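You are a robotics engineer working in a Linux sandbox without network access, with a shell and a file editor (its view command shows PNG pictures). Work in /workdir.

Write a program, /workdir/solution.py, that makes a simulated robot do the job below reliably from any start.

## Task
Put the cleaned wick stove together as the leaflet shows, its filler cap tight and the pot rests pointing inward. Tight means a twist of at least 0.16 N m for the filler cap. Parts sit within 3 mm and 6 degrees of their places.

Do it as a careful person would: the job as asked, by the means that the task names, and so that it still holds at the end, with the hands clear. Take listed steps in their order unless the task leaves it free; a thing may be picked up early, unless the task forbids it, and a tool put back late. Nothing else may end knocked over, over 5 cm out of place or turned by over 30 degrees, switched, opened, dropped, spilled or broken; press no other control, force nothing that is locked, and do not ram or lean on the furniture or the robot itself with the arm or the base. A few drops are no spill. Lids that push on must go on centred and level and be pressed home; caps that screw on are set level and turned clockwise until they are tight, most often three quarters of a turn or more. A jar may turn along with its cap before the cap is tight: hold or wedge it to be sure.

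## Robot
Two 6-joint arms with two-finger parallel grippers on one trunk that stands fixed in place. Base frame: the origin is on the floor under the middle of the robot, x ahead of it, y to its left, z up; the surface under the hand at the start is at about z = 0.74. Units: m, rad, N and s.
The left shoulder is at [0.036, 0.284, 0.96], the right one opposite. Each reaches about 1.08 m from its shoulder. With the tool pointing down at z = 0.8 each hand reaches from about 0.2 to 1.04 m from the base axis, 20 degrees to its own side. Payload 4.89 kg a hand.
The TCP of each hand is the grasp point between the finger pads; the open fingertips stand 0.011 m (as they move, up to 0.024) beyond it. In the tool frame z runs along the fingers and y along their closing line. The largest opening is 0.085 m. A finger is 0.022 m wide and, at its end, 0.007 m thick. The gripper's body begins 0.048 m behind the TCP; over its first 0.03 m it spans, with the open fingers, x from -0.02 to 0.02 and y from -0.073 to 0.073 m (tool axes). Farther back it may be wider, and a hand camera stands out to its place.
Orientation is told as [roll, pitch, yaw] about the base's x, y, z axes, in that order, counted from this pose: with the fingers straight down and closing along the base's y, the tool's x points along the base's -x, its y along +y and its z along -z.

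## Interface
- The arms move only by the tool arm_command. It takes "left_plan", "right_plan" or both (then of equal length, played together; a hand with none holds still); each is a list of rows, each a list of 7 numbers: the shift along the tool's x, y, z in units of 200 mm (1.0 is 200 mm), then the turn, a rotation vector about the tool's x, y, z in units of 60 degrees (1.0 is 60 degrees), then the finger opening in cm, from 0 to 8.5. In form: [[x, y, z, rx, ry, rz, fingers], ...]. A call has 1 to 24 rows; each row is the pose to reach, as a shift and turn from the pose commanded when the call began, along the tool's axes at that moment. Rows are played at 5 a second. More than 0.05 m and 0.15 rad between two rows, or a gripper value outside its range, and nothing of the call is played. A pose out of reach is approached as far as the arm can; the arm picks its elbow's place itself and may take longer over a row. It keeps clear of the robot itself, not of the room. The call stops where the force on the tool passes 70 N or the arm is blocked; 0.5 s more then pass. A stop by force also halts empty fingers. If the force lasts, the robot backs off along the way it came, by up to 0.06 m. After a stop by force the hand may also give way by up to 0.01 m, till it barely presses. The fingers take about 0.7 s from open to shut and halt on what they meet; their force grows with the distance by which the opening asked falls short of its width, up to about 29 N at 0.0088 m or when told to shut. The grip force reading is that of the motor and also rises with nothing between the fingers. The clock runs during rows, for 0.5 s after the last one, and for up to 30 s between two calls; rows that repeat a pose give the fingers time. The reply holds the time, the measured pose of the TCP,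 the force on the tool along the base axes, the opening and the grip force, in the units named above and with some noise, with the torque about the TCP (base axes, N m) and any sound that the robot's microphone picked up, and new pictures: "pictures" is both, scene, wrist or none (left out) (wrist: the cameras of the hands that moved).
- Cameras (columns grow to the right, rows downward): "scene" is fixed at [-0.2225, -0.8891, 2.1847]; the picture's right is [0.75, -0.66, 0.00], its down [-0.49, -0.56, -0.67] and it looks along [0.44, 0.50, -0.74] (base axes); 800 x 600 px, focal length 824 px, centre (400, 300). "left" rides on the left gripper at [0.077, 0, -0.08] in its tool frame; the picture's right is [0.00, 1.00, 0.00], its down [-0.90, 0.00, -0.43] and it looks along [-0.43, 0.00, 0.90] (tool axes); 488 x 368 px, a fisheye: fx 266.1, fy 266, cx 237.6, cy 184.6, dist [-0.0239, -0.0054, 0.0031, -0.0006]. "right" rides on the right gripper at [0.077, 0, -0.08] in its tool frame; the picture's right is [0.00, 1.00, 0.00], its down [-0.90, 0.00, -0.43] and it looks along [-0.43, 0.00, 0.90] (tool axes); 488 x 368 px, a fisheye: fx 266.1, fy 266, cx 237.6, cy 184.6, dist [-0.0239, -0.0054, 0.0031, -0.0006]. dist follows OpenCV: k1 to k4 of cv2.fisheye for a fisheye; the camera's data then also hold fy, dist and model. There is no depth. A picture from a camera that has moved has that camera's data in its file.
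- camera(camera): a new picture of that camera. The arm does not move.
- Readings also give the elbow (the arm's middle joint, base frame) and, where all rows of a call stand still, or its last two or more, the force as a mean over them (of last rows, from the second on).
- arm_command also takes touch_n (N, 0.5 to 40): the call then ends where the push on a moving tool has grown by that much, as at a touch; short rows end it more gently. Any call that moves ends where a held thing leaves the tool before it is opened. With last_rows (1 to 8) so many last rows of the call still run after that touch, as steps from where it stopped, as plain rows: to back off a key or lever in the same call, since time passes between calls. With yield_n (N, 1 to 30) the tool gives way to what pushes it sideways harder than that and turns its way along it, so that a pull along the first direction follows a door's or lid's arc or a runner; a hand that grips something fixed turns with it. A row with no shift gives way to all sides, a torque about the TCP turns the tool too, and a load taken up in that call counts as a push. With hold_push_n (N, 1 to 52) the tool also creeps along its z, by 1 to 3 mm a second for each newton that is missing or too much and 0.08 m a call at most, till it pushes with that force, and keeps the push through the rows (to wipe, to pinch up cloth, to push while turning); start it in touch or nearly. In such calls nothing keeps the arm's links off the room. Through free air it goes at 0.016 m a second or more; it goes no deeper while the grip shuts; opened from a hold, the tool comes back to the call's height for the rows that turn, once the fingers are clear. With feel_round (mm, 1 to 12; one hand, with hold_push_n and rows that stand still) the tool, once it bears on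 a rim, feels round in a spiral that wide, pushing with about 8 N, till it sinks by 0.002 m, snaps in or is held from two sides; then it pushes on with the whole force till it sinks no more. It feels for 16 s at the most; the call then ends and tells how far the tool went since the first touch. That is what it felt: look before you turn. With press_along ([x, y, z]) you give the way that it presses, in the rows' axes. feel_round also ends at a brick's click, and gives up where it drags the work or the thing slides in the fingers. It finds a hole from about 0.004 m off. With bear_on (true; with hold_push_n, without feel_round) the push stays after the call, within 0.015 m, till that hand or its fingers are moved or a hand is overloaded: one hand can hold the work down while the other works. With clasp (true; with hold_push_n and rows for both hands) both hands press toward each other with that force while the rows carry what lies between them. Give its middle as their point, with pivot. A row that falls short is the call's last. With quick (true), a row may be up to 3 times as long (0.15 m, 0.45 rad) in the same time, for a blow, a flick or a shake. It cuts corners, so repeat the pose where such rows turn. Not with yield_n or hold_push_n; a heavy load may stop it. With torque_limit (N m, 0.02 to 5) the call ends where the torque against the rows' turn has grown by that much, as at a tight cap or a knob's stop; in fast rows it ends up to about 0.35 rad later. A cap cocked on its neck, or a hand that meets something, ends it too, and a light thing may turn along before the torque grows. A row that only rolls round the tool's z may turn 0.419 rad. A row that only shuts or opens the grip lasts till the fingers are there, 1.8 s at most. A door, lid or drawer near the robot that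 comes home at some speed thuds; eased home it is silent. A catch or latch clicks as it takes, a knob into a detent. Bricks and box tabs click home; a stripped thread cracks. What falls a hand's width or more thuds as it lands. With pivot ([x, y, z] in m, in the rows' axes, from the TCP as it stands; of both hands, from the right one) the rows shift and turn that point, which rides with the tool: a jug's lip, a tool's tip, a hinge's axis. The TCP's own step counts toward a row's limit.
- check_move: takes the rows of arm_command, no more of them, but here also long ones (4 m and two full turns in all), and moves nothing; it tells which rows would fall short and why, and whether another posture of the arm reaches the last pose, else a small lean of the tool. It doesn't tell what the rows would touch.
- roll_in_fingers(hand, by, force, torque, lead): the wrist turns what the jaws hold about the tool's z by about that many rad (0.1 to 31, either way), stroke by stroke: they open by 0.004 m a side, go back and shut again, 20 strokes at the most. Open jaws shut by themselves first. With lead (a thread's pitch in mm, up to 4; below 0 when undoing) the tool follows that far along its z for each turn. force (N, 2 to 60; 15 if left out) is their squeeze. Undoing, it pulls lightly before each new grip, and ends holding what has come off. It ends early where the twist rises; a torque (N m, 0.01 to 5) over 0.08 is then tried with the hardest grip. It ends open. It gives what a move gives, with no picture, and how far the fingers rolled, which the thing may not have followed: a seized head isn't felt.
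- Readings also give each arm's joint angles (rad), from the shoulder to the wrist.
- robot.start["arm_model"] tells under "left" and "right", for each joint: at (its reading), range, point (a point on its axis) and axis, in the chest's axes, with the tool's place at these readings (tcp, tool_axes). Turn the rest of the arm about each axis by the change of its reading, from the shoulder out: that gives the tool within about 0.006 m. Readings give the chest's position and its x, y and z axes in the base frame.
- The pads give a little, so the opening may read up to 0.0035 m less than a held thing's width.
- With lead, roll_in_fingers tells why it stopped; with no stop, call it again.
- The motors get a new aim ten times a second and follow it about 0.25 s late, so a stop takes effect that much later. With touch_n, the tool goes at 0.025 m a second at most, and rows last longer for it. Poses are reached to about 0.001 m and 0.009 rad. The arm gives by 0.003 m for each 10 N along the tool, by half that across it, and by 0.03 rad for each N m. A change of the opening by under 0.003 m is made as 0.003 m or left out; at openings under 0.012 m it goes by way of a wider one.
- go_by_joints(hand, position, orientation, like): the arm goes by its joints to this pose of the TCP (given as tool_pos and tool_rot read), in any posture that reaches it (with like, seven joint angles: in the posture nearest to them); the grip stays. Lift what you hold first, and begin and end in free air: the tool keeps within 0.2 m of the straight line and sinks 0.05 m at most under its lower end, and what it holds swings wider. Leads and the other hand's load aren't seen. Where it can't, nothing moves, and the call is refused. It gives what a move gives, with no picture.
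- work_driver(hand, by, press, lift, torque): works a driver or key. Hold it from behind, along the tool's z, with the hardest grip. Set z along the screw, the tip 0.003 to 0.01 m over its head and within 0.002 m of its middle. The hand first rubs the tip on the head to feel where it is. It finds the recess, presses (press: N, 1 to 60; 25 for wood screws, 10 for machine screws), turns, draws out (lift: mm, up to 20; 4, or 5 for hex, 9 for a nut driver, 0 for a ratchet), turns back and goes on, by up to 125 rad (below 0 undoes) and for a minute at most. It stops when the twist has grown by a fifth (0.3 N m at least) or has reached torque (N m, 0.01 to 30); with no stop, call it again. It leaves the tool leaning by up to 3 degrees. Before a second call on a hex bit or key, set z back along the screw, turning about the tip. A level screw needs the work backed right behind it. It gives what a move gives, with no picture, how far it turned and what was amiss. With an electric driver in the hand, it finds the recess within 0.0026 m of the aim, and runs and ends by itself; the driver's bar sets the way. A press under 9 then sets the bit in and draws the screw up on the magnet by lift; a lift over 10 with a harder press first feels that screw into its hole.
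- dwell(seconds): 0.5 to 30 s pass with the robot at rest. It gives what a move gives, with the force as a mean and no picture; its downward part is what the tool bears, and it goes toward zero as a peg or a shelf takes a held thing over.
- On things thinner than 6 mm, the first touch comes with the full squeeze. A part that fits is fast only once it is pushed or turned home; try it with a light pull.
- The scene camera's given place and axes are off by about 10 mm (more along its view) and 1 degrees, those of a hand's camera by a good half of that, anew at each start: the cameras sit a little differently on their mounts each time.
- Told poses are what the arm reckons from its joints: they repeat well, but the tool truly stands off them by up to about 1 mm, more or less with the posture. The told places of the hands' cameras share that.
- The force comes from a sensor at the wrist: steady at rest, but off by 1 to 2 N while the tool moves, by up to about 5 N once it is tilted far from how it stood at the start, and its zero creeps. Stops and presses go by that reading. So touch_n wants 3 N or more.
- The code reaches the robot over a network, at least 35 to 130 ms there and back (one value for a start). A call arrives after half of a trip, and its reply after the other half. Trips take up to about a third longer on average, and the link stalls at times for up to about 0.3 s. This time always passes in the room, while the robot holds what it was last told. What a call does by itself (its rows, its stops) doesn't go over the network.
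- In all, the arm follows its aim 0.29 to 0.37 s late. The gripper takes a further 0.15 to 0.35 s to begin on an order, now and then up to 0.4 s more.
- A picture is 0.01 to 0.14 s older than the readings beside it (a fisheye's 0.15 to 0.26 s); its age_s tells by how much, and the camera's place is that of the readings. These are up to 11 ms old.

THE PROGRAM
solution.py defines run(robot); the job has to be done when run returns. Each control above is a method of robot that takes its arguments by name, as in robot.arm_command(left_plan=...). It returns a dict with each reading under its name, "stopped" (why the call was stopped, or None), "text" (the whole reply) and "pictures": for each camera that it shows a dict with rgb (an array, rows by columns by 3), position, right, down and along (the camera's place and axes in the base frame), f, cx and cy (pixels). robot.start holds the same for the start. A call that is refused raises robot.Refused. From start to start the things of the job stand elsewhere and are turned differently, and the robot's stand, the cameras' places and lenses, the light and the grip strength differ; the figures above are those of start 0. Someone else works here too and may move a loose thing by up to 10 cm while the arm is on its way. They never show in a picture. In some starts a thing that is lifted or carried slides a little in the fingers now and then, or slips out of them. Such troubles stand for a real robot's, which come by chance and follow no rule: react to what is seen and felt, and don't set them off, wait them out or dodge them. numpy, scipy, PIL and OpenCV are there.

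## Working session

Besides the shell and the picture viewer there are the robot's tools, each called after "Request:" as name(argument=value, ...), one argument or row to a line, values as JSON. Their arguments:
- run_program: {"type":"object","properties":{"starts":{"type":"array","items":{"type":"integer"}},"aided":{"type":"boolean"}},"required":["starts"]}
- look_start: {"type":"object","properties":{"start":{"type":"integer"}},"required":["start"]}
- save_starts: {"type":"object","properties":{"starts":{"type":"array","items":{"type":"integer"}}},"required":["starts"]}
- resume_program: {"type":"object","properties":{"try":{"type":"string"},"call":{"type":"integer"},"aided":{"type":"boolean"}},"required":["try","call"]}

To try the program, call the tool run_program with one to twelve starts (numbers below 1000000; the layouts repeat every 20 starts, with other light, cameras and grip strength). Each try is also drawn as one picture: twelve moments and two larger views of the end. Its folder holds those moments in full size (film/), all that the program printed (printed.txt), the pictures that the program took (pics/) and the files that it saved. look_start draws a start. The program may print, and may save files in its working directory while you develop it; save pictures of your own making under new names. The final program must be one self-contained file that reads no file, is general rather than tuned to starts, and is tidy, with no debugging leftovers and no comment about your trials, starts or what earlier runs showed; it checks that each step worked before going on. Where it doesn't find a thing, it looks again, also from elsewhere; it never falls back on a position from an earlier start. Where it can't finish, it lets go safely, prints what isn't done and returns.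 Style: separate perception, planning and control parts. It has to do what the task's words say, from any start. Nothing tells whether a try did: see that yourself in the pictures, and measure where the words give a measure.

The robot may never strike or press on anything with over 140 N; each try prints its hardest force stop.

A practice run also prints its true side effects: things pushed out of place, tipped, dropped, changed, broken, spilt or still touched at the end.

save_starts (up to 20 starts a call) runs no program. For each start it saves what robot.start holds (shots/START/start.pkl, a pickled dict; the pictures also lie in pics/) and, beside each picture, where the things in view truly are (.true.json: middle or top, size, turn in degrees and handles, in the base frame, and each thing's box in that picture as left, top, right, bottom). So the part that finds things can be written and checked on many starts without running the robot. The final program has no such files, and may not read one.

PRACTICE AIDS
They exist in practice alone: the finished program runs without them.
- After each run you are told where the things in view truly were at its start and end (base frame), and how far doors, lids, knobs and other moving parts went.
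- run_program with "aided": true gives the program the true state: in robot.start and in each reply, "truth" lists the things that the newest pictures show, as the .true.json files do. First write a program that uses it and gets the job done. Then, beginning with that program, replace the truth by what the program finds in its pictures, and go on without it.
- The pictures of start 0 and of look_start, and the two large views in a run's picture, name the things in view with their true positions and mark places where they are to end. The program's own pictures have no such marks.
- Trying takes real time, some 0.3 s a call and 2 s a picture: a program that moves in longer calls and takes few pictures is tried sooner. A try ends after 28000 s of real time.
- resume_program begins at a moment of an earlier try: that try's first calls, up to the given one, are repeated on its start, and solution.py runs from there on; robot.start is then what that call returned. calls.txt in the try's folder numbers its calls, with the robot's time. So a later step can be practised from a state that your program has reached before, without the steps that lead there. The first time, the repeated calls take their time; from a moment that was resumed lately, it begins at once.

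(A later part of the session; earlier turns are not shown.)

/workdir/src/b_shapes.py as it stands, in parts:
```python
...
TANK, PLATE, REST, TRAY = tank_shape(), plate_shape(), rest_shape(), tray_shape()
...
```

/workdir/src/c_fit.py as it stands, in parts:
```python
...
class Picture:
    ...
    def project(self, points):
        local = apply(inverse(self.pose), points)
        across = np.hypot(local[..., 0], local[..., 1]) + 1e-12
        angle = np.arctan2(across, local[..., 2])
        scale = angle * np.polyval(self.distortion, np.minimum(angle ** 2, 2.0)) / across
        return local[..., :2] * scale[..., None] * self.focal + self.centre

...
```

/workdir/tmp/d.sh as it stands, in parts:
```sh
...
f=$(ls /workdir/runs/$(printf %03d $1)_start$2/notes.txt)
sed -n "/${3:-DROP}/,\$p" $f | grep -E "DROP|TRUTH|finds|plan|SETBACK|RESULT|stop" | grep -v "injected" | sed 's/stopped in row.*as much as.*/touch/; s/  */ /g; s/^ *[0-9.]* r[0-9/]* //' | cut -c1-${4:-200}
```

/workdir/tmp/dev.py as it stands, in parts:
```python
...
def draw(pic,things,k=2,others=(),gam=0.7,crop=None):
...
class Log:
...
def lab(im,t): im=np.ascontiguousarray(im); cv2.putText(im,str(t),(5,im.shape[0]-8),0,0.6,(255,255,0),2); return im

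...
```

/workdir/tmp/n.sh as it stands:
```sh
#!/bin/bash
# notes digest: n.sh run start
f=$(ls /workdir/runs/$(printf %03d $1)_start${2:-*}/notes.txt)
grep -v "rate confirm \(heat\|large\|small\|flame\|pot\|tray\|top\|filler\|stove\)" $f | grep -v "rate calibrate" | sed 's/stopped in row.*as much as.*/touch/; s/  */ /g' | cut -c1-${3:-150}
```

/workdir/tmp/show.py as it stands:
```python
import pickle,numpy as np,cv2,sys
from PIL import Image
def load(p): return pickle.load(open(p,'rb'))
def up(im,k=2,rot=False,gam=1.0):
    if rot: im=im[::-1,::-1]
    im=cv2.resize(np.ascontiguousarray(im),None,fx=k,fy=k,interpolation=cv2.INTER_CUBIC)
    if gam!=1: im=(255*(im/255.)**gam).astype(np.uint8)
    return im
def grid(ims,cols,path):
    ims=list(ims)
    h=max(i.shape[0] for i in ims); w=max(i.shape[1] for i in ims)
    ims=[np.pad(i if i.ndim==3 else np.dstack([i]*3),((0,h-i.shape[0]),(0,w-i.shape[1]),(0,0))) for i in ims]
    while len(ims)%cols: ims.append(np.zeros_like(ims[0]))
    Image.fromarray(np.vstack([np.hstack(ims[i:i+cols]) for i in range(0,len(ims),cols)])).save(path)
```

Request:
run_program(
  starts=[48,49,50,51,52,53,54,55],
  aided=true,
)

```text
start 48: the program ran to its end; ended at 1504 s after 693 calls; force stops 0; side effects: none; picture: runs/022_start48/film.png
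truly, at the start (base frame, m): stove tank middle [0.606, 0.133, 0.842], turned -85.0 degrees; small burner sleeve middle [0.533, -0.07, 0.784], turned 180.0 degrees; large burner sleeve middle [0.665, -0.088, 0.784], turned 180.0 degrees; flame spreader middle [0.435, -0.095, 0.753], turned -151.0 degrees; heat shield middle [0.659, -0.251, 0.783], turned 98.0 degrees; top plate middle [0.62, 0.475, 0.752], turned -82.0 degrees; pot rest middle [0.533, 0.334, 0.757], turned 0.0 degrees; pot rest middle [0.615, 0.334, 0.757], turned 0.0 degrees; pot rest middle [0.697, 0.333, 0.757], turned 0.0 degrees; filler cap middle [0.525, -0.275, 0.752], turned 180.0 degrees; orange tray middle [0.615, -0.17, 0.747], turned -90.0 degrees; brown tray middle [0.618, 0.442, 0.747], turned -90.0 degrees; stove leaflet middle [0.917, 0.41, 0.873], turned -90.0 degrees
truly, at the end (base frame, m): stove tank middle [0.606, 0.133, 0.842], turned -85.0 degrees; small burner sleeve middle [0.606, 0.132, 0.89], turned -155.0 degrees; large burner sleeve middle [0.606, 0.133, 0.89], turned -177.0 degrees; flame spreader middle [0.607, 0.133, 0.936], turned -180.0 degrees; heat shield middle [0.398, 0.13, 0.807], turned -121.0 degrees; top plate middle [0.617, 0.134, 0.94], turned -85.0 degrees; pot rest middle [0.632, 0.189, 0.948], turned 65.0 degrees; pot rest middle [0.641, 0.082, 0.948], turned -55.0 degrees; pot rest middle [0.671, 0.304, 0.757], turned 0.0 degrees; filler cap middle [0.505, 0.124, 0.82], turned -176.0 degrees
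Setback: injected drop.
Setback: injected drop.
Setback: injected drop.
Setback: injected drop.
Setback: the fingers didn't get the flame spreader.
Setback: injected drop.
Setback: the right hand didn't get where it should: out of reach.
Setback: the right hand didn't get where it should: out of reach.
Setback: the right hand didn't get where it should: out of reach.
Setback: the right hand didn't get where it should: out of reach.
Setback: the right hand didn't get where it should: out of reach.
Setback: the right hand didn't get where it should: out of reach.
Setback: injected drop.
Setback: injected drop.
Setback: injected drop.
Setback: the pot rest isn't where it was.
Setback: the pot rest isn't where it was.
Setback: the pot rest isn't where it was.
Setback: the pot rest isn't where it was.
Setback: the pot rest isn't where it was.
Setback: the pot rest isn't where it was.
Setback: the pot rest isn't where it was.
Not done: heat shield, pot rest

start 49: the program crashed; ended at 1052 s after 490 calls; force stops 0; side effects: none; picture: runs/022_start49/film.png
truly, at the start (base frame, m): stove tank middle [0.624, 0.088, 0.842], turned -88.0 degrees; small burner sleeve middle [0.533, -0.12, 0.784], turned 180.0 degrees; large burner sleeve middle [0.665, -0.138, 0.784], turned 180.0 degrees; flame spreader middle [0.385, -0.212, 0.753], turned 95.0 degrees; heat shield middle [0.66, -0.282, 0.783], turned 180.0 degrees; top plate middle [0.617, 0.423, 0.752], turned -82.0 degrees; pot rest middle [0.531, 0.282, 0.757], turned 0.0 degrees; pot rest middle [0.613, 0.282, 0.757], turned 0.0 degrees; pot rest middle [0.695, 0.282, 0.757], turned 0.0 degrees; filler cap middle [0.539, -0.297, 0.752], turned -45.0 degrees; brown tray middle [0.615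, 0.39, 0.747], turned -90.0 degrees; orange tray middle [0.615, -0.22, 0.747], turned -90.0 degrees; stove leaflet middle [0.868, 0.352, 0.873], turned -91.0 degrees
truly, at the end (base frame, m): stove tank middle [0.624, 0.089, 0.842], turned -88.0 degrees; small burner sleeve middle [0.608, -0.203, 0.784], turned 170.0 degrees; large burner sleeve middle [0.624, 0.087, 0.89], turned -39.0 degrees; flame spreader middle [0.624, 0.088, 0.872], turned -167.0 degrees; heat shield middle [0.659, -0.289, 0.783], turned -178.0 degrees; top plate middle [0.617, 0.423, 0.752], turned -82.0 degrees; pot rest middle [0.531, 0.282, 0.757], turned 0.0 degrees; pot rest middle [0.613, 0.282, 0.757], turned 0.0 degrees; pot rest middle [0.695, 0.282, 0.757], turned 0.0 degrees; filler cap middle [0.523, 0.086, 0.82], turned -29.0 degrees; orange tray middle [0.615, -0.22, 0.747], turned -90.0 degrees
ers didn't get the small burner sleeve.
Setback: the fingers didn't get the small burner sleeve.
Setback: something is in the way to the small burner sleeve.
Setback: something is in the way to the small burner sleeve.
Setback: something is in the way to the small burner sleeve.
Setback: injected drop.
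Setback: there's no way to take the large burner sleeve.
Setback: injected drop.
Setback: something has been moved.
Setback: the flame spreader doesn't sit right.
Setback: something has been moved.
Setback: something has been moved.
Traceback (most recent call last):
  File "solution.py", line 1692, in run
    try: _run(robot)
         ~~~~^^^^^^^
  File "solution.py", line 1641, in run
    assembler.assemble()
    ~~~~~~~~~~~~~~~~~~^^
  File "solution.py", line 1628, in assemble
    going = all(self.persist(lambda: self.prepare(side)) for side in SIDES) and self.work_through(LEAFLET)
                                                                                ~~~~~~~~~~~~~~~~~^^^^^^^^^
  File "solution.py", line 1726, in _wt
    ok=self.persist(lambda: self.do_step(step), lambda attempt: self.regroup(step, attempt))
  File "solution.py", line 1594, in persist
    recover(attempt)
    ~~~~~~~^^^^^^^^^
  File "solution.py", line 1726, in <lambda>
    ok=self.persist(lambda: self.do_step(step), lambda attempt: self.regroup(step, attempt))
                                                                ~~~~~~~~~~~~^^^^^^^^^^^^^^^
  File "solution.py", line 1587, in regroup
    self.look_around(place, step, (0.5, 0, -0.5)[attempt % 3])
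    ~~~~~~~~~~~~~~~~^^^^^^^^^^^^^^^^^^^^^^^^^^^^^^^^^^^^^^^^^^
  File "solution.py", line 1350, in look_around
    self.take_stock(pictures, place[:2] - 0.28, place[:2] + 0.28, step)
    ~~~~~~~~~~~~~~~^^^^^^^^^^^^^^^^^^^^^^^^^^^^^^^^^^^^^^^^^^^^^^^^^^^^
  File "solution.py", line 1740, in _xts
    _ts(self,pictures,low,high,step)
    ~~~^^^^^^^^^^^^^^^^^^^^^^^^^^^^^
  File "solution.py", line 1333, in take_stock
    self.world.follow_tank(pictures)
    ~~~~~~~~~~~~~~~~~~~~~~^^^^^^^^^^
  File "solution.py", line 741, in follow_tank
    tank.pose = shifted(start, (found.position - lead.position) * [1, 1, 0])
                                ^^^^^^^^^^^^^^
AttributeError: 'NoneType' object has no attribute 'position'

start 50: the program ran to its end; ended at 1861 s after 819 calls; force stops 0; side effects: none; picture: runs/022_start50/film.png
truly, at the start (base frame, m): stove tank middle [0.679, 0.043, 0.842], turned -91.0 degrees; small burner sleeve middle [0.604, -0.168, 0.784], turned 176.0 degrees; large burner sleeve middle [0.734, -0.196, 0.784], turned 176.0 degrees; flame spreader middle [0.59, -0.306, 0.757], turned 24.0 degrees; heat shield middle [0.718, -0.339, 0.783], turned 176.0 degrees; top plate middle [0.669, 0.372, 0.752], turned -80.0 degrees; pot rest middle [0.588, 0.228, 0.757], turned 2.0 degrees; pot rest middle [0.67, 0.23, 0.757], turned 2.0 degrees; pot rest middle [0.752, 0.233, 0.757], turned 2.0 degrees; filler cap middle [0.618, -0.382, 0.752], turned -3.0 degrees; brown tray middle [0.668, 0.338, 0.747], turned -88.0 degrees; orange tray middle [0.678, -0.274, 0.747], turned -94.0 degrees
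truly, at the end (base frame, m): stove tank middle [0.678, 0.042, 0.842], turned -92.0 degrees; small burner sleeve middle [0.678, 0.042, 0.89], turned 166.0 degrees; large burner sleeve middle [1.035, -0.294, 0.787], turned -11.0 degrees; flame spreader middle [0.677, 0.042, 0.936], turned 23.0 degrees; heat shield middle [0.677, 0.042, 0.889], turned -113.0 degrees; top plate middle [0.688, 0.041, 0.94], turned -92.0 degrees; pot rest middle [0.707, -0.014, 0.948], turned -62.0 degrees; pot rest middle [0.71, 0.094, 0.948], turned 58.0 degrees; pot rest middle [0.731, 0.205, 0.751], turned 3.0 degrees; filler cap middle [0.577, 0.046, 0.82], turned -34.0 degrees
Setback: the filler cap slid in the fingers.
Setback: injected drop.
Setback: injected drop.
Setback: the part slipped out of the fingers.
Setback: the part slipped out of the fingers.
Setback: injected drop.
Setback: the large burner sleeve isn't to be seen.
Setback: something is in the way to the large burner sleeve.
Setback: the large burner sleeve isn't to be seen.
Setback: the large burner sleeve isn't to be seen.
Setback: the large burner sleeve isn't to be seen.
Setback: the large burner sleeve isn't to be seen.
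Setback: injected drop.
Setback: injected drop.
Setback: injected drop.
Setback: injected drop.
Setback: injected drop.
Setback: the pot rest isn't to be seen.
Setback: the fingers didn't get the pot rest.
Setback: the pot rest isn't to be seen.
Setback: the pot rest isn't to be seen.
Setback: the pot rest isn't to be seen.
Setback: the pot rest isn't to be seen.
Setback: the pot rest isn't to be seen.
Not done: large burner sleeve, pot rest

start 51: the program ran to its end; ended at 1992 s after 844 calls; force stops 0; side effects: none; picture: runs/022_start51/film.png
truly, at the start (base frame, m): stove tank middle [0.619, 0.097, 0.842], turned -90.0 degrees; small burner sleeve middle [0.563, -0.115, 0.784], turned -174.0 degrees; large burner sleeve middle [0.696, -0.119, 0.784], turned -174.0 degrees; flame spreader middle [0.443, -0.202, 0.753], turned -168.0 degrees; heat shield middle [0.707, -0.263, 0.783], turned -174.0 degrees; top plate middle [0.622, 0.429, 0.752], turned -81.0 degrees; pot rest middle [0.537, 0.286, 0.757], turned 1.0 degrees; pot rest middle [0.619, 0.288, 0.757], turned 1.0 degrees; pot rest middle [0.701, 0.289, 0.757], turned 1.0 degrees; filler cap middle [0.577, -0.32, 0.752], turned -174.0 degrees; orange tray middle [0.655, -0.206, 0.747], turned -84.0 degrees; stove leaflet middle [0.895, 0.349, 0.873], turned -85.0 degrees; brown tray middle [0.62, 0.396, 0.747], turned -89.0 degrees
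truly, at the end (base frame, m): stove tank middle [0.619, 0.099, 0.842], turned -91.0 degrees; small burner sleeve middle [0.62, 0.099, 0.89], turned -151.0 degrees; large burner sleeve middle [0.218, 0.241, 0.787], turned -70.0 degrees; flame spreader middle [0.62, 0.098, 0.936], turned -132.0 degrees; heat shield middle [0.62, 0.099, 0.889], turned 168.0 degrees; top plate middle [0.629, 0.098, 0.94], turned -91.0 degrees; pot rest middle [0.529, 0.215, 0.747], turned 39.0 degrees; pot rest middle [0.65, 0.044, 0.948], turned -61.0 degrees; pot rest middle [0.651, 0.151, 0.948], turned 59.0 degrees; filler cap middle [0.518, 0.1, 0.82], turned -83.0 degrees
Setback: injected drop.
Setback: injected drop.
Setback: the large burner sleeve isn't where it was.
Setback: injected drop.
Setback: the large burner sleeve isn't to be seen.
Setback: the large burner sleeve isn't to be seen.
Setback: the large burner sleeve isn't to be seen.
Setback: the large burner sleeve isn't to be seen.
Setback: the large burner sleeve isn't to be seen.
Setback: injected drop.
Setback: injected drop.
Setback: injected drop.
Setback: the part slipped out of the fingers.
Setback: injected drop.
Setback: injected drop.
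Setback: the pot rest isn't to be seen.
Setback: the pot rest isn't to be seen.
Setback: the pot rest isn't to be seen.
Setback: the pot rest isn't to be seen.
Setback: the pot rest isn't to be seen.
Setback: the pot rest isn't where it was.
Setback: the pot rest isn't to be seen.
Not done: large burner sleeve, pot rest

start 52: the program ran to its end; ended at 1761 s after 772 calls; force stops 0; side effects: none; picture: runs/022_start52/film.png
truly, at the start (base frame, m): stove tank middle [0.629, -0.02, 0.842], turned -93.0 degrees; small burner sleeve middle [0.533, -0.22, 0.784], turned 180.0 degrees; large burner sleeve middle [0.665, -0.238, 0.784], turned 180.0 degrees; flame spreader middle [0.356, -0.268, 0.753], turned 174.0 degrees; heat shield middle [0.675, -0.385, 0.783], turned -109.0 degrees; top plate middle [0.623, 0.313, 0.752], turned -83.0 degrees; pot rest middle [0.535, 0.173, 0.757], turned -1.0 degrees; pot rest middle [0.617, 0.172, 0.757], turned -1.0 degrees; pot rest middle [0.699, 0.17, 0.757], turned -1.0 degrees; filler cap middle [0.547, -0.397, 0.752], turned -27.0 degrees; orange tray middle [0.615, -0.32, 0.747], turned -90.0 degrees; brown tray middle [0.62, 0.279, 0.747], turned -91.0 degrees
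truly, at the end (base frame, m): stove tank middle [0.629, -0.02, 0.842], turned -94.0 degrees; small burner sleeve middle [0.587, -0.293, 0.773], turned -22.0 degrees; large burner sleeve middle [0.673, -0.194, 0.797], turned -169.0 degrees; flame spreader middle [0.629, -0.02, 0.872], turned 164.0 degrees; heat shield middle [0.629, -0.02, 0.889], turned -55.0 degrees; top plate middle [0.624, -0.03, 0.94], turned 147.0 degrees; pot rest middle [0.568, -0.017, 0.948], turned 177.0 degrees; pot rest middle [0.663, 0.03, 0.948], turned 56.0 degrees; pot rest middle [0.657, -0.076, 0.948], turned -64.0 degrees; filler cap middle [0.529, -0.014, 0.82], turned -27.0 degrees
Setback: injected drop.
Setback: injected drop.
Setback: something is in the way to the small burner sleeve.
Setback: something is in the way to the small burner sleeve.
Setback: something is in the way to the small burner sleeve.
Setback: something is in the way to the small burner sleeve.
Setback: something is in the way to the small burner sleeve.
Setback: something is in the way to the small burner sleeve.
Setback: injected drop.
Setback: there's no way to take the large burner sleeve.
Setback: something is in the way to the large burner sleeve.
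Setback: there's no way to take the large burner sleeve.
Setback: something is in the way to the large burner sleeve.
Setback: there's no way to take the large burner sleeve.
Setback: something is in the way to the large burner sleeve.
Setback: the flame spreader isn't where it was.
Setback: injected drop.
Setback: the flame spreader doesn't sit right.
Setback: the flame spreader isn't where it was.
Setback: the flame spreader isn't to be seen.
Setback: something has been moved.
Setback: the flame spreader isn't to be seen.
Setback: injected drop.
Setback: injected drop.
Setback: injected drop.
Setback: injected drop.
Setback: something is in the way to the pot rest.
Not done: small burner sleeve, large burner sleeve, flame spreader

start 53: the program ran to its end; ended at 1568 s after 693 calls; force stops 0; side effects: stove rest0 was dropped, not set down; stove outer was dropped, not set down; stove inner was dropped, not set down; picture: runs/022_start53/film.png
truly, at the start (base frame, m): stove tank middle [0.654, -0.006, 0.842], turned -93.0 degrees; small burner sleeve middle [0.599, -0.218, 0.784], turned -176.0 degrees; large burner sleeve middle [0.731, -0.227, 0.784], turned -176.0 degrees; flame spreader middle [0.447, -0.284, 0.753], turned 60.0 degrees; heat shield middle [0.736, -0.371, 0.783], turned -176.0 degrees; top plate middle [0.667, 0.323, 0.752], turned -82.0 degrees; pot rest middle [0.581, 0.182, 0.757], turned 0.0 degrees; pot rest middle [0.663, 0.182, 0.757], turned 0.0 degrees; pot rest middle [0.745, 0.182, 0.757], turned 0.0 degrees; filler cap middle [0.623, -0.402, 0.752], turned -61.0 degrees; orange tray middle [0.687, -0.312, 0.747], turned -86.0 degrees; brown tray middle [0.665, 0.29, 0.747], turned -90.0 degrees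; stove leaflet middle [0.93, 0.345, 0.873], turned -93.0 degrees
truly, at the end (base frame, m): stove tank middle [0.654, -0.005, 0.842], turned -93.0 degrees; small burner sleeve middle [0.655, -0.004, 0.89], turned 41.0 degrees; large burner sleeve middle [0.654, -0.004, 0.89], turned -104.0 degrees; flame spreader middle [0.655, -0.005, 0.936], turned 52.0 degrees; heat shield middle [0.655, -0.004, 0.889], turned -171.0 degrees; top plate middle [0.664, -0.006, 0.94], turned -94.0 degrees; pot rest middle [0.681, -0.06, 0.948], turned -64.0 degrees; pot rest middle [0.671, 0.13, 0.762], turned -12.0 degrees; pot rest middle [0.688, 0.045, 0.948], turned 57.0 degrees; filler cap middle [0.553, 0.001, 0.82], turned -40.0 degrees
Setback: injected drop.
Setback: the filler cap isn't where it was.
Setback: injected drop.
Setback: injected drop.
Setback: injected drop.
Setback: injected drop.
Setback: injected drop.
Setback: injected drop.
Setback: injected drop.
Setback: the pot rest isn't where it was.
Setback: the pot rest isn't to be seen.
Setback: the pot rest isn't to be seen.
Setback: something has been moved.
Setback: the pot rest isn't to be seen.
Setback: something has been moved.
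Setback: something has been moved.
Not done: pot rest

start 54: the program ran to its end; ended at 1406 s after 623 calls; force stops 0; side effects: none; picture: runs/022_start54/film.png
truly, at the start (base frame, m): stove tank middle [0.618, 0.132, 0.842], turned -88.0 degrees; small burner sleeve middle [0.537, -0.066, 0.784], turned 178.0 degrees; large burner sleeve middle [0.668, -0.09, 0.784], turned 178.0 degrees; flame spreader middle [0.529, -0.197, 0.757], turned -90.0 degrees; heat shield middle [0.657, -0.233, 0.783], turned 178.0 degrees; top plate middle [0.614, 0.464, 0.752], turned -81.0 degrees; pot rest middle [0.53, 0.321, 0.757], turned 1.0 degrees; pot rest middle [0.612, 0.322, 0.757], turned 1.0 degrees; pot rest middle [0.694, 0.323, 0.757], turned 1.0 degrees; filler cap middle [0.545, -0.296, 0.752], turned -36.0 degrees; brown tray middle [0.613, 0.43, 0.747], turned -89.0 degrees; orange tray middle [0.615, -0.17, 0.747], turned -92.0 degrees; stove leaflet middle [0.897, 0.382, 0.873], turned -87.0 degrees
truly, at the end (base frame, m): stove tank middle [0.618, 0.132, 0.842], turned -88.0 degrees; small burner sleeve middle [0.618, 0.131, 0.89], turned -123.0 degrees; large burner sleeve middle [0.618, 0.133, 0.89], turned 166.0 degrees; flame spreader middle [0.619, 0.132, 0.936], turned -77.0 degrees; heat shield middle [0.618, 0.132, 0.889], turned -170.0 degrees; top plate middle [0.629, 0.131, 0.94], turned -88.0 degrees; pot rest middle [0.651, 0.079, 0.948], turned -58.0 degrees; pot rest middle [0.648, 0.186, 0.948], turned 62.0 degrees; pot rest middle [0.294, 0.177, 0.747], turned -140.0 degrees; filler cap middle [0.505, -0.278, 0.752], turned 152.0 degrees
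Setback: injected drop.
Setback: something is in the way to the filler cap.
Setback: the filler cap isn't where it was.
Setback: the filler cap isn't where it was.
Setback: the filler cap isn't where it was.
Setback: the filler cap isn't where it was.
Setback: the filler cap isn't where it was.
Setback: injected drop.
Setback: injected drop.
Setback: injected drop.
Setback: injected drop.
Setback: injected drop.
Setback: injected drop.
Setback: injected drop.
Setback: the part slipped out of the fingers.
Setback: the right arm refused a move: row 1 steps farther than a row can; nothing moved.
Setback: the right arm refused a move: row 1 steps farther than a row can; nothing moved.
Setback: the right arm refused a move: row 1 steps farther than a row can; nothing moved.
Setback: the right arm refused a move: row 1 steps farther than a row can; nothing moved.
Setback: the right arm refused a move: row 1 steps farther than a row can; nothing moved.
Setback: the part slipped out of the fingers.
Not done: filler cap, pot rest

start 55: the program ran to its end; ended at 1549 s after 705 calls; force stops 0; side effects: none; picture: runs/022_start55/film.png
truly, at the start (base frame, m): stove tank middle [0.722, 0.121, 0.842], turned -91.0 degrees; small burner sleeve middle [0.633, -0.07, 0.784], turned 180.0 degrees; large burner sleeve middle [0.765, -0.088, 0.784], turned 180.0 degrees; flame spreader middle [0.548, -0.119, 0.753], turned -175.0 degrees; heat shield middle [0.76, -0.232, 0.783], turned 180.0 degrees; top plate middle [0.717, 0.48, 0.752], turned -85.0 degrees; pot rest middle [0.624, 0.343, 0.757], turned -3.0 degrees; pot rest middle [0.706, 0.339, 0.757], turned -3.0 degrees; pot rest middle [0.788, 0.335, 0.757], turned -3.0 degrees; filler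 cap middle [0.625, -0.275, 0.752], turned 180.0 degrees; orange tray middle [0.715, -0.17, 0.747], turned -90.0 degrees
truly, at the end (base frame, m): stove tank middle [0.722, 0.121, 0.842], turned -91.0 degrees; small burner sleeve middle [0.723, 0.12, 0.89], turned -164.0 degrees; large burner sleeve middle [0.723, 0.12, 0.89], turned -40.0 degrees; flame spreader middle [0.724, 0.12, 0.936], turned -156.0 degrees; heat shield middle [0.722, 0.12, 0.889], turned 25.0 degrees; top plate middle [0.717, 0.112, 0.94], turned 149.0 degrees; pot rest middle [0.753, 0.066, 0.948], turned -60.0 degrees; pot rest middle [0.754, 0.174, 0.948], turned 59.0 degrees; pot rest middle [0.66, 0.122, 0.948], turned 179.0 degrees; filler cap middle [0.621, 0.122, 0.82], turned 121.0 degrees
Setback: injected drop.
Setback: injected drop.
Setback: injected drop.
Setback: the large burner sleeve slid in the fingers.
Setback: injected drop.
Setback: injected drop.
Setback: injected drop.
Setback: injected drop.
Setback: injected drop.
Setback: the pot rest isn't where it was.
Setback: the pot rest isn't where it was.
Setback: the pot rest isn't where it was.
The stove is put together.
```

```bash
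cd /workdir; echo == 48; tmp/n.sh 22 48 190 >/dev/null; sed -n '/RESULT top/,$p' runs/022_start48/notes.txt | grep -v "rate confirm \(heat\|tray\)\|follow_tank" | sed 's/  */ /g; s/^ *[0-9.]* r[0-9/]* //; s/stopped in row.*as much as.*/touch/' | cut -c1-130 | tail -42 | head -30
```

```text
== 48
c607 p153 RESULT pot rest True
c607 p153 plan pot rest left [675. 304.2 771.3 -0.5 -0. 1. ] 13.25 [401.1 259.7 763.8 0. 0. -90. ]
c609 p154 rate confirm pot rest [683. 316.5 753.8 89.3 0.3 0.1] 0.39
c612 p155 rate confirm pot rest [682.7 316.1 753.7 89.4 -0.4 -0.7] 0.25
c612 p155 SETBACK the pot rest isn't where it was
c620 p158 TRUTH pot rest [0.632, 0.189, 0.948] tilt 0 yaw 65.0; [0.641, 0.082, 0.948] tilt 0 yaw -55.0; [0.671, 0.304, 0.757] tilt
c620 p158 rate confirm pot rest [682.8 316.7 753.9 89.2 -0.1 0.2] 0.50
c620 p158 plan pot rest left [674.9 303.9 771.8 -0.8 -0. 0. ] 12.45 [401.1 259.4 763.7 0. 0. -90. ]
c622 p159 rate confirm pot rest [682.8 315.9 754.1 89.1 -0.8 -0.5] 0.40
c625 p160 rate confirm pot rest [682.8 316.1 754. 89.1 -0.7 -0.8] 0.24
c625 p160 SETBACK the pot rest isn't where it was
c633 p163 TRUTH pot rest [0.632, 0.189, 0.948] tilt 0 yaw 65.0; [0.641, 0.082, 0.948] tilt 0 yaw -55.0; [0.671, 0.304, 0.757] tilt
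c633 p163 rate confirm pot rest [682.7 316.6 754.1 89.3 -0.1 0.4] 0.48
c633 p163 plan pot rest left [674.7 303.8 771.8 -0.7 -0. 0.1] 12.30 [401.1 259.2 763.7 0. 0. -90. ]
c635 p164 rate confirm pot rest [683. 315.9 754.2 89.2 -0.9 -0.2] 0.41
c638 p165 rate confirm pot rest [682.9 316.2 754.2 89.1 -1. -0.5] 0.24
c638 p165 SETBACK the pot rest isn't where it was
c646 p168 TRUTH pot rest [0.632, 0.189, 0.948] tilt 0 yaw 65.0; [0.641, 0.082, 0.948] tilt 0 yaw -55.0; [0.671, 0.304, 0.757] tilt
c646 p168 rate confirm pot rest [682.9 316.7 753.7 89.5 -0.7 0. ] 0.52
c646 p168 plan pot rest left [690.9 303.8 771.5 -0.5 0. -0.4] 12.38 [381.9 263.7 763.8 0. 0. 150. ]
c648 p169 rate confirm pot rest [683. 316. 753.9 89.4 -1. -0.4] 0.44
c651 p170 rate confirm pot rest [683.2 315.9 754. 89.4 -1.1 -0.6] 0.27
c651 p170 SETBACK the pot rest isn't where it was
c659 p173 TRUTH pot rest [0.632, 0.189, 0.948] tilt 0 yaw 65.0; [0.641, 0.082, 0.948] tilt 0 yaw -55.0; [0.671, 0.304, 0.757] tilt
c659 p173 rate confirm pot rest [683. 316.6 754. 89.7 -0.7 -0.1] 0.49
c659 p173 plan pot rest left [690.9 303.6 771.8 -0.3 0. -0.5] 12.38 [381.9 263.5 763.8 0. 0. 150. ]
c661 p174 rate confirm pot rest [682.8 316.6 754.3 89.5 -0.9 -0.3] 0.44
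c664 p175 rate confirm pot rest [683.2 316.2 754.4 89.5 -0.9 -0.5] 0.25
c664 p175 SETBACK the pot rest isn't where it was
c672 p178 TRUTH pot rest [0.632, 0.189, 0.948] tilt 0 yaw 65.0; [0.641, 0.082, 0.948] tilt 0 yaw -55.0; [0.671, 0.304, 0.757] tilt
```

```bash
cd /workdir; grep -h "TRUTH pot" runs/022_start48/notes.txt | tail -1 | cut -c1-260; for s in 50 51 53 55; do echo == $s; sed -n '/RESULT top/,$p' runs/022_start$s/notes.txt | grep -E "TRUTH|finds pot|SETBACK|plan" | grep -v injected | sed 's/  */ /g; s/^ *[0-9.]* r[0-9/]* c[0-9]* //; s/\[0\.[0-9]*, -\?0\.[0-9]*, 0.948\] tilt 0 yaw [-0-9.]*;\?//g; s/pot rest//' | awk '/finds/{o=$1" finds"; n=split($0,a,"]"); for(i=1;i<n;i++){split(a[i],b,"["); split(b[2],c," "); split(a[i+1],d," "); o=o" ("int(c[1])","int(c[2])")"d[1]}; print o; next}{print}' | cut -c1-170 | tail -22 | head -14; done
cd tmp; python3 -c "
from dev import *
ims=[]
def crop(run,s,i,c,k=3,n=400):
    L=Log(run,s); p=L[i]; im=draw(p,[t for t in p.things if t.shape is REST],k,p.things) if any(t.shape is REST for t in p.things) else up(p.rgb,k,True,0.75)
    q=(p.size-1-p.project(np.array(c)))*k; x=int(np.clip(q[0]-n/2,0,im.shape[1]-n)); y=int(np.clip(q[1]-n/2,0,im.shape[0]-n)); ims.append(lab(im[y:y+n,x:x+n],f'{s}/{i}'))
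for i in (156,157,154,155): crop(22,48,i,(.671,.304,.755))
for s,c in ((50,(.731,.205,.751)),(51,(.529,.215,.747)),(53,(.671,.13,.762))):
    L=Log(22,s); I=[i for i in range(len(L)) if 'look_around' in L.L[i]['tag'] and np.linalg.norm(L.L[i]['tool'][:2,3]-c[:2])<0.2][-4:]
    for i in I: crop(22,s,i,c)
grid(ims,4,'/workdir/tmp/a.png')"
```

```text
1477.5 r1939/141 c685 p183 TRUTH pot rest [0.632, 0.189, 0.948] tilt 0 yaw 65.0; [0.641, 0.082, 0.948] tilt 0 yaw -55.0; [0.671, 0.304, 0.757] tilt 60 yaw 0.0
== 50
p234 SETBACK the  isn't to be seen
p237 TRUTH    [0.731, 0.205, 0.751] tilt 90 yaw 3.0
p237 finds (547,-189)0.31 (556,-397)0.25 (679,-399)0.27 (469,-195)0.27 (432,-195)0.28 (734,-136)0.22 (443,-178)0.27
p241 TRUTH    [0.731, 0.205, 0.751] tilt 90 yaw 3.0
p241 finds (534,425)0.31 (536,418)0.33 (833,413)0.28 (744,191)0.34 (514,391)0.25 (837,498)0.30 (535,391)0.32
p245 TRUTH    [0.731, 0.205, 0.751] tilt 90 yaw 3.0
p245 finds (547,-247)0.32 (806,-334)0.27 (552,-134)0.29 (833,-348)0.34 (836,-307)0.29 (710,-84)0.19 (609,-125)0.29
p245 SETBACK the  isn't to be seen
p248 TRUTH    [0.731, 0.205, 0.751] tilt 90 yaw 3.0
p248 finds (615,-112)0.30 (261,-92)0.26 (553,-397)0.27 (233,-160)0.36 (470,-196)0.32 (740,-121)0.25 (259,-93)0.24
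p252 TRUTH    [0.731, 0.205, 0.751] tilt 90 yaw 3.0
p252 finds (534,412)0.30 (834,396)0.27 (536,447)0.29 (743,191)0.35 (715,172)0.25 (838,496)0.34 (842,485)0.34
p256 TRUTH    [0.731, 0.205, 0.751] tilt 90 yaw 3.0
p256 finds (546,-266)0.32 (807,-331)0.30 (556,-396)0.25 (535,-142)0.28 (515,-368)0.23 (720,-84)0.17 (545,-268)0.34
== 51
p236 TRUTH  [0.529, 0.215, 0.747] tilt 90 yaw 39.0;  
p236 finds (520,-206)0.30 (521,-223)0.30 (701,-327)0.24 (601,-346)0.14 (542,-254)0.24 (522,-288)0.23 (526,-289)0.32
p240 TRUTH  [0.529, 0.215, 0.747] tilt 90 yaw 39.0;  
p240 finds (801,551)0.30 (485,438)0.32 (485,485)0.33 (763,527)0.23 (786,428)0.19 (788,556)0.33 (789,529)0.32
p244 TRUTH  [0.529, 0.215, 0.747] tilt 90 yaw 39.0;  
p244 finds (530,-286)0.31 (531,-308)0.25 (530,-280)0.27 (496,-171)0.25 (499,-201)0.27 (450,-625)0.38 (535,-331)0.31
p244 SETBACK the  isn't to be seen
p247 TRUTH  [0.529, 0.215, 0.747] tilt 90 yaw 39.0;  
p247 finds (225,-152)0.31 (218,-236)0.31 (218,-95)0.29 (239,-127)0.29 (239,-127)0.32 (527,-286)0.27 (531,-280)0.31
p251 TRUTH  [0.529, 0.215, 0.747] tilt 90 yaw 39.0;  
p251 finds (486,439)0.33 (484,483)0.29 (493,269)0.28 (761,526)0.22 (726,269)0.25 (791,464)0.29 (792,487)0.33
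p255 TRUTH  [0.529, 0.215, 0.747] tilt 90 yaw 39.0;  
p255 finds (528,-267)0.32 (528,-302)0.27 (493,-141)0.31 (493,-141)0.33 (456,-624)0.44 (637,-62)0.27
p255 plan  right [ 460.2 -651.5 770.9 41.2 50.5 -74.9] 2.81 [422. 100.4 767.5 0. -29.5 0. ]
== 53
p169 SETBACK the  isn't to be seen
p172 TRUTH   [0.671, 0.13, 0.762] tilt 52 yaw -12.0; 
p172 finds (550,-236)0.26 (258,-191)0.30 (259,-165)0.22 (237,-11)0.39 (236,-191)0.41 (223,-72)0.22 (258,-63)0.35
p176 TRUTH   [0.671, 0.13, 0.762] tilt 52 yaw -12.0; 
p176 finds (807,166)0.36 (842,143)0.34 (804,208)0.34 (802,303)0.36 (801,273)0.36 (798,-100)0.44 (833,290)0.37
p176 plan  right [ 808.5 -119.1 774.7 30.8 -18.5 115.1] 4.09 [447.3 -12.5 761.5 46.7 46.7 -80.9]
p177 SETBACK something has been moved
p180 TRUTH   [0.671, 0.13, 0.762] tilt 52 yaw -12.0; 
p180 finds (548,-200)0.39 (550,-204)0.33 (548,-189)0.36 (652,-162)0.30 (689,-151)0.25 (557,-301)0.32 (555,-311)0.35
p184 TRUTH   [0.671, 0.13, 0.762] tilt 52 yaw -12.0; 
p184 finds (807,211)0.37 (806,207)0.32 (805,215)0.33 (798,179)0.32 (802,284)0.34 (827,143)0.37 (828,204)0.37
p188 TRUTH   [0.671, 0.13, 0.762] tilt 52 yaw -12.0; 
p188 finds (555,-321)0.29 (554,-333)0.23 (547,-236)0.26 (527,-192)0.27 (908,-185)0.19 (548,-182)0.13 (676,-168)0.28
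p188 SETBACK the  isn't to be seen
== 55
p122 plan  left [799.7 334.6 774.1 0.8 -0.6 -3. ] 1.20 False
p128 TRUTH  [0.624, 0.343, 0.757] tilt 0 yaw -1.0; [0.677, 0.328, 0.757] tilt 0 yaw -4.0; [0.785, 0.304, 0.757] tilt 126 yaw 2.0
p128 finds (582,484)0.38 (582,472)0.28 (583,496)0.27 (772,290)0.28 (797,291)0.44 (621,346)0.30 (793,312)0.26
p128 plan  left [688.7 326.9 781.5 -0.3 -0.1 -4.3] 3.44 False
p135 plan  left [636.1 342.7 773.3 0.7 -0. -2.3] 1.41 False
p142 plan  left [784.9 318.6 770.4 -22.9 -23.8 -84.6] 9.12 [517.9 105.2 768.8 46.7 46.7 -80.9]
p144 SETBACK the  isn't where it was
p147 TRUTH    [0.785, 0.304, 0.757] tilt 126 yaw 2.0
p147 plan  left [784.8 318.3 770.2 -23. -23.7 -84.7] 9.74 [ 510.8 109.4 768.8 61.8 35.7 -107.1]
p149 SETBACK the  isn't where it was
p152 TRUTH    [0.785, 0.304, 0.757] tilt 126 yaw 2.0
p152 plan  left [784.4 318. 770.2 -23.1 -23.6 -84.6] 10.59 [ 510.9 109.6 768.9 61.8 35.7 -107.1]
p154 SETBACK the  isn't where it was
p157 TRUTH    [0.785, 0.304, 0.757] tilt 126 yaw 2.0
```

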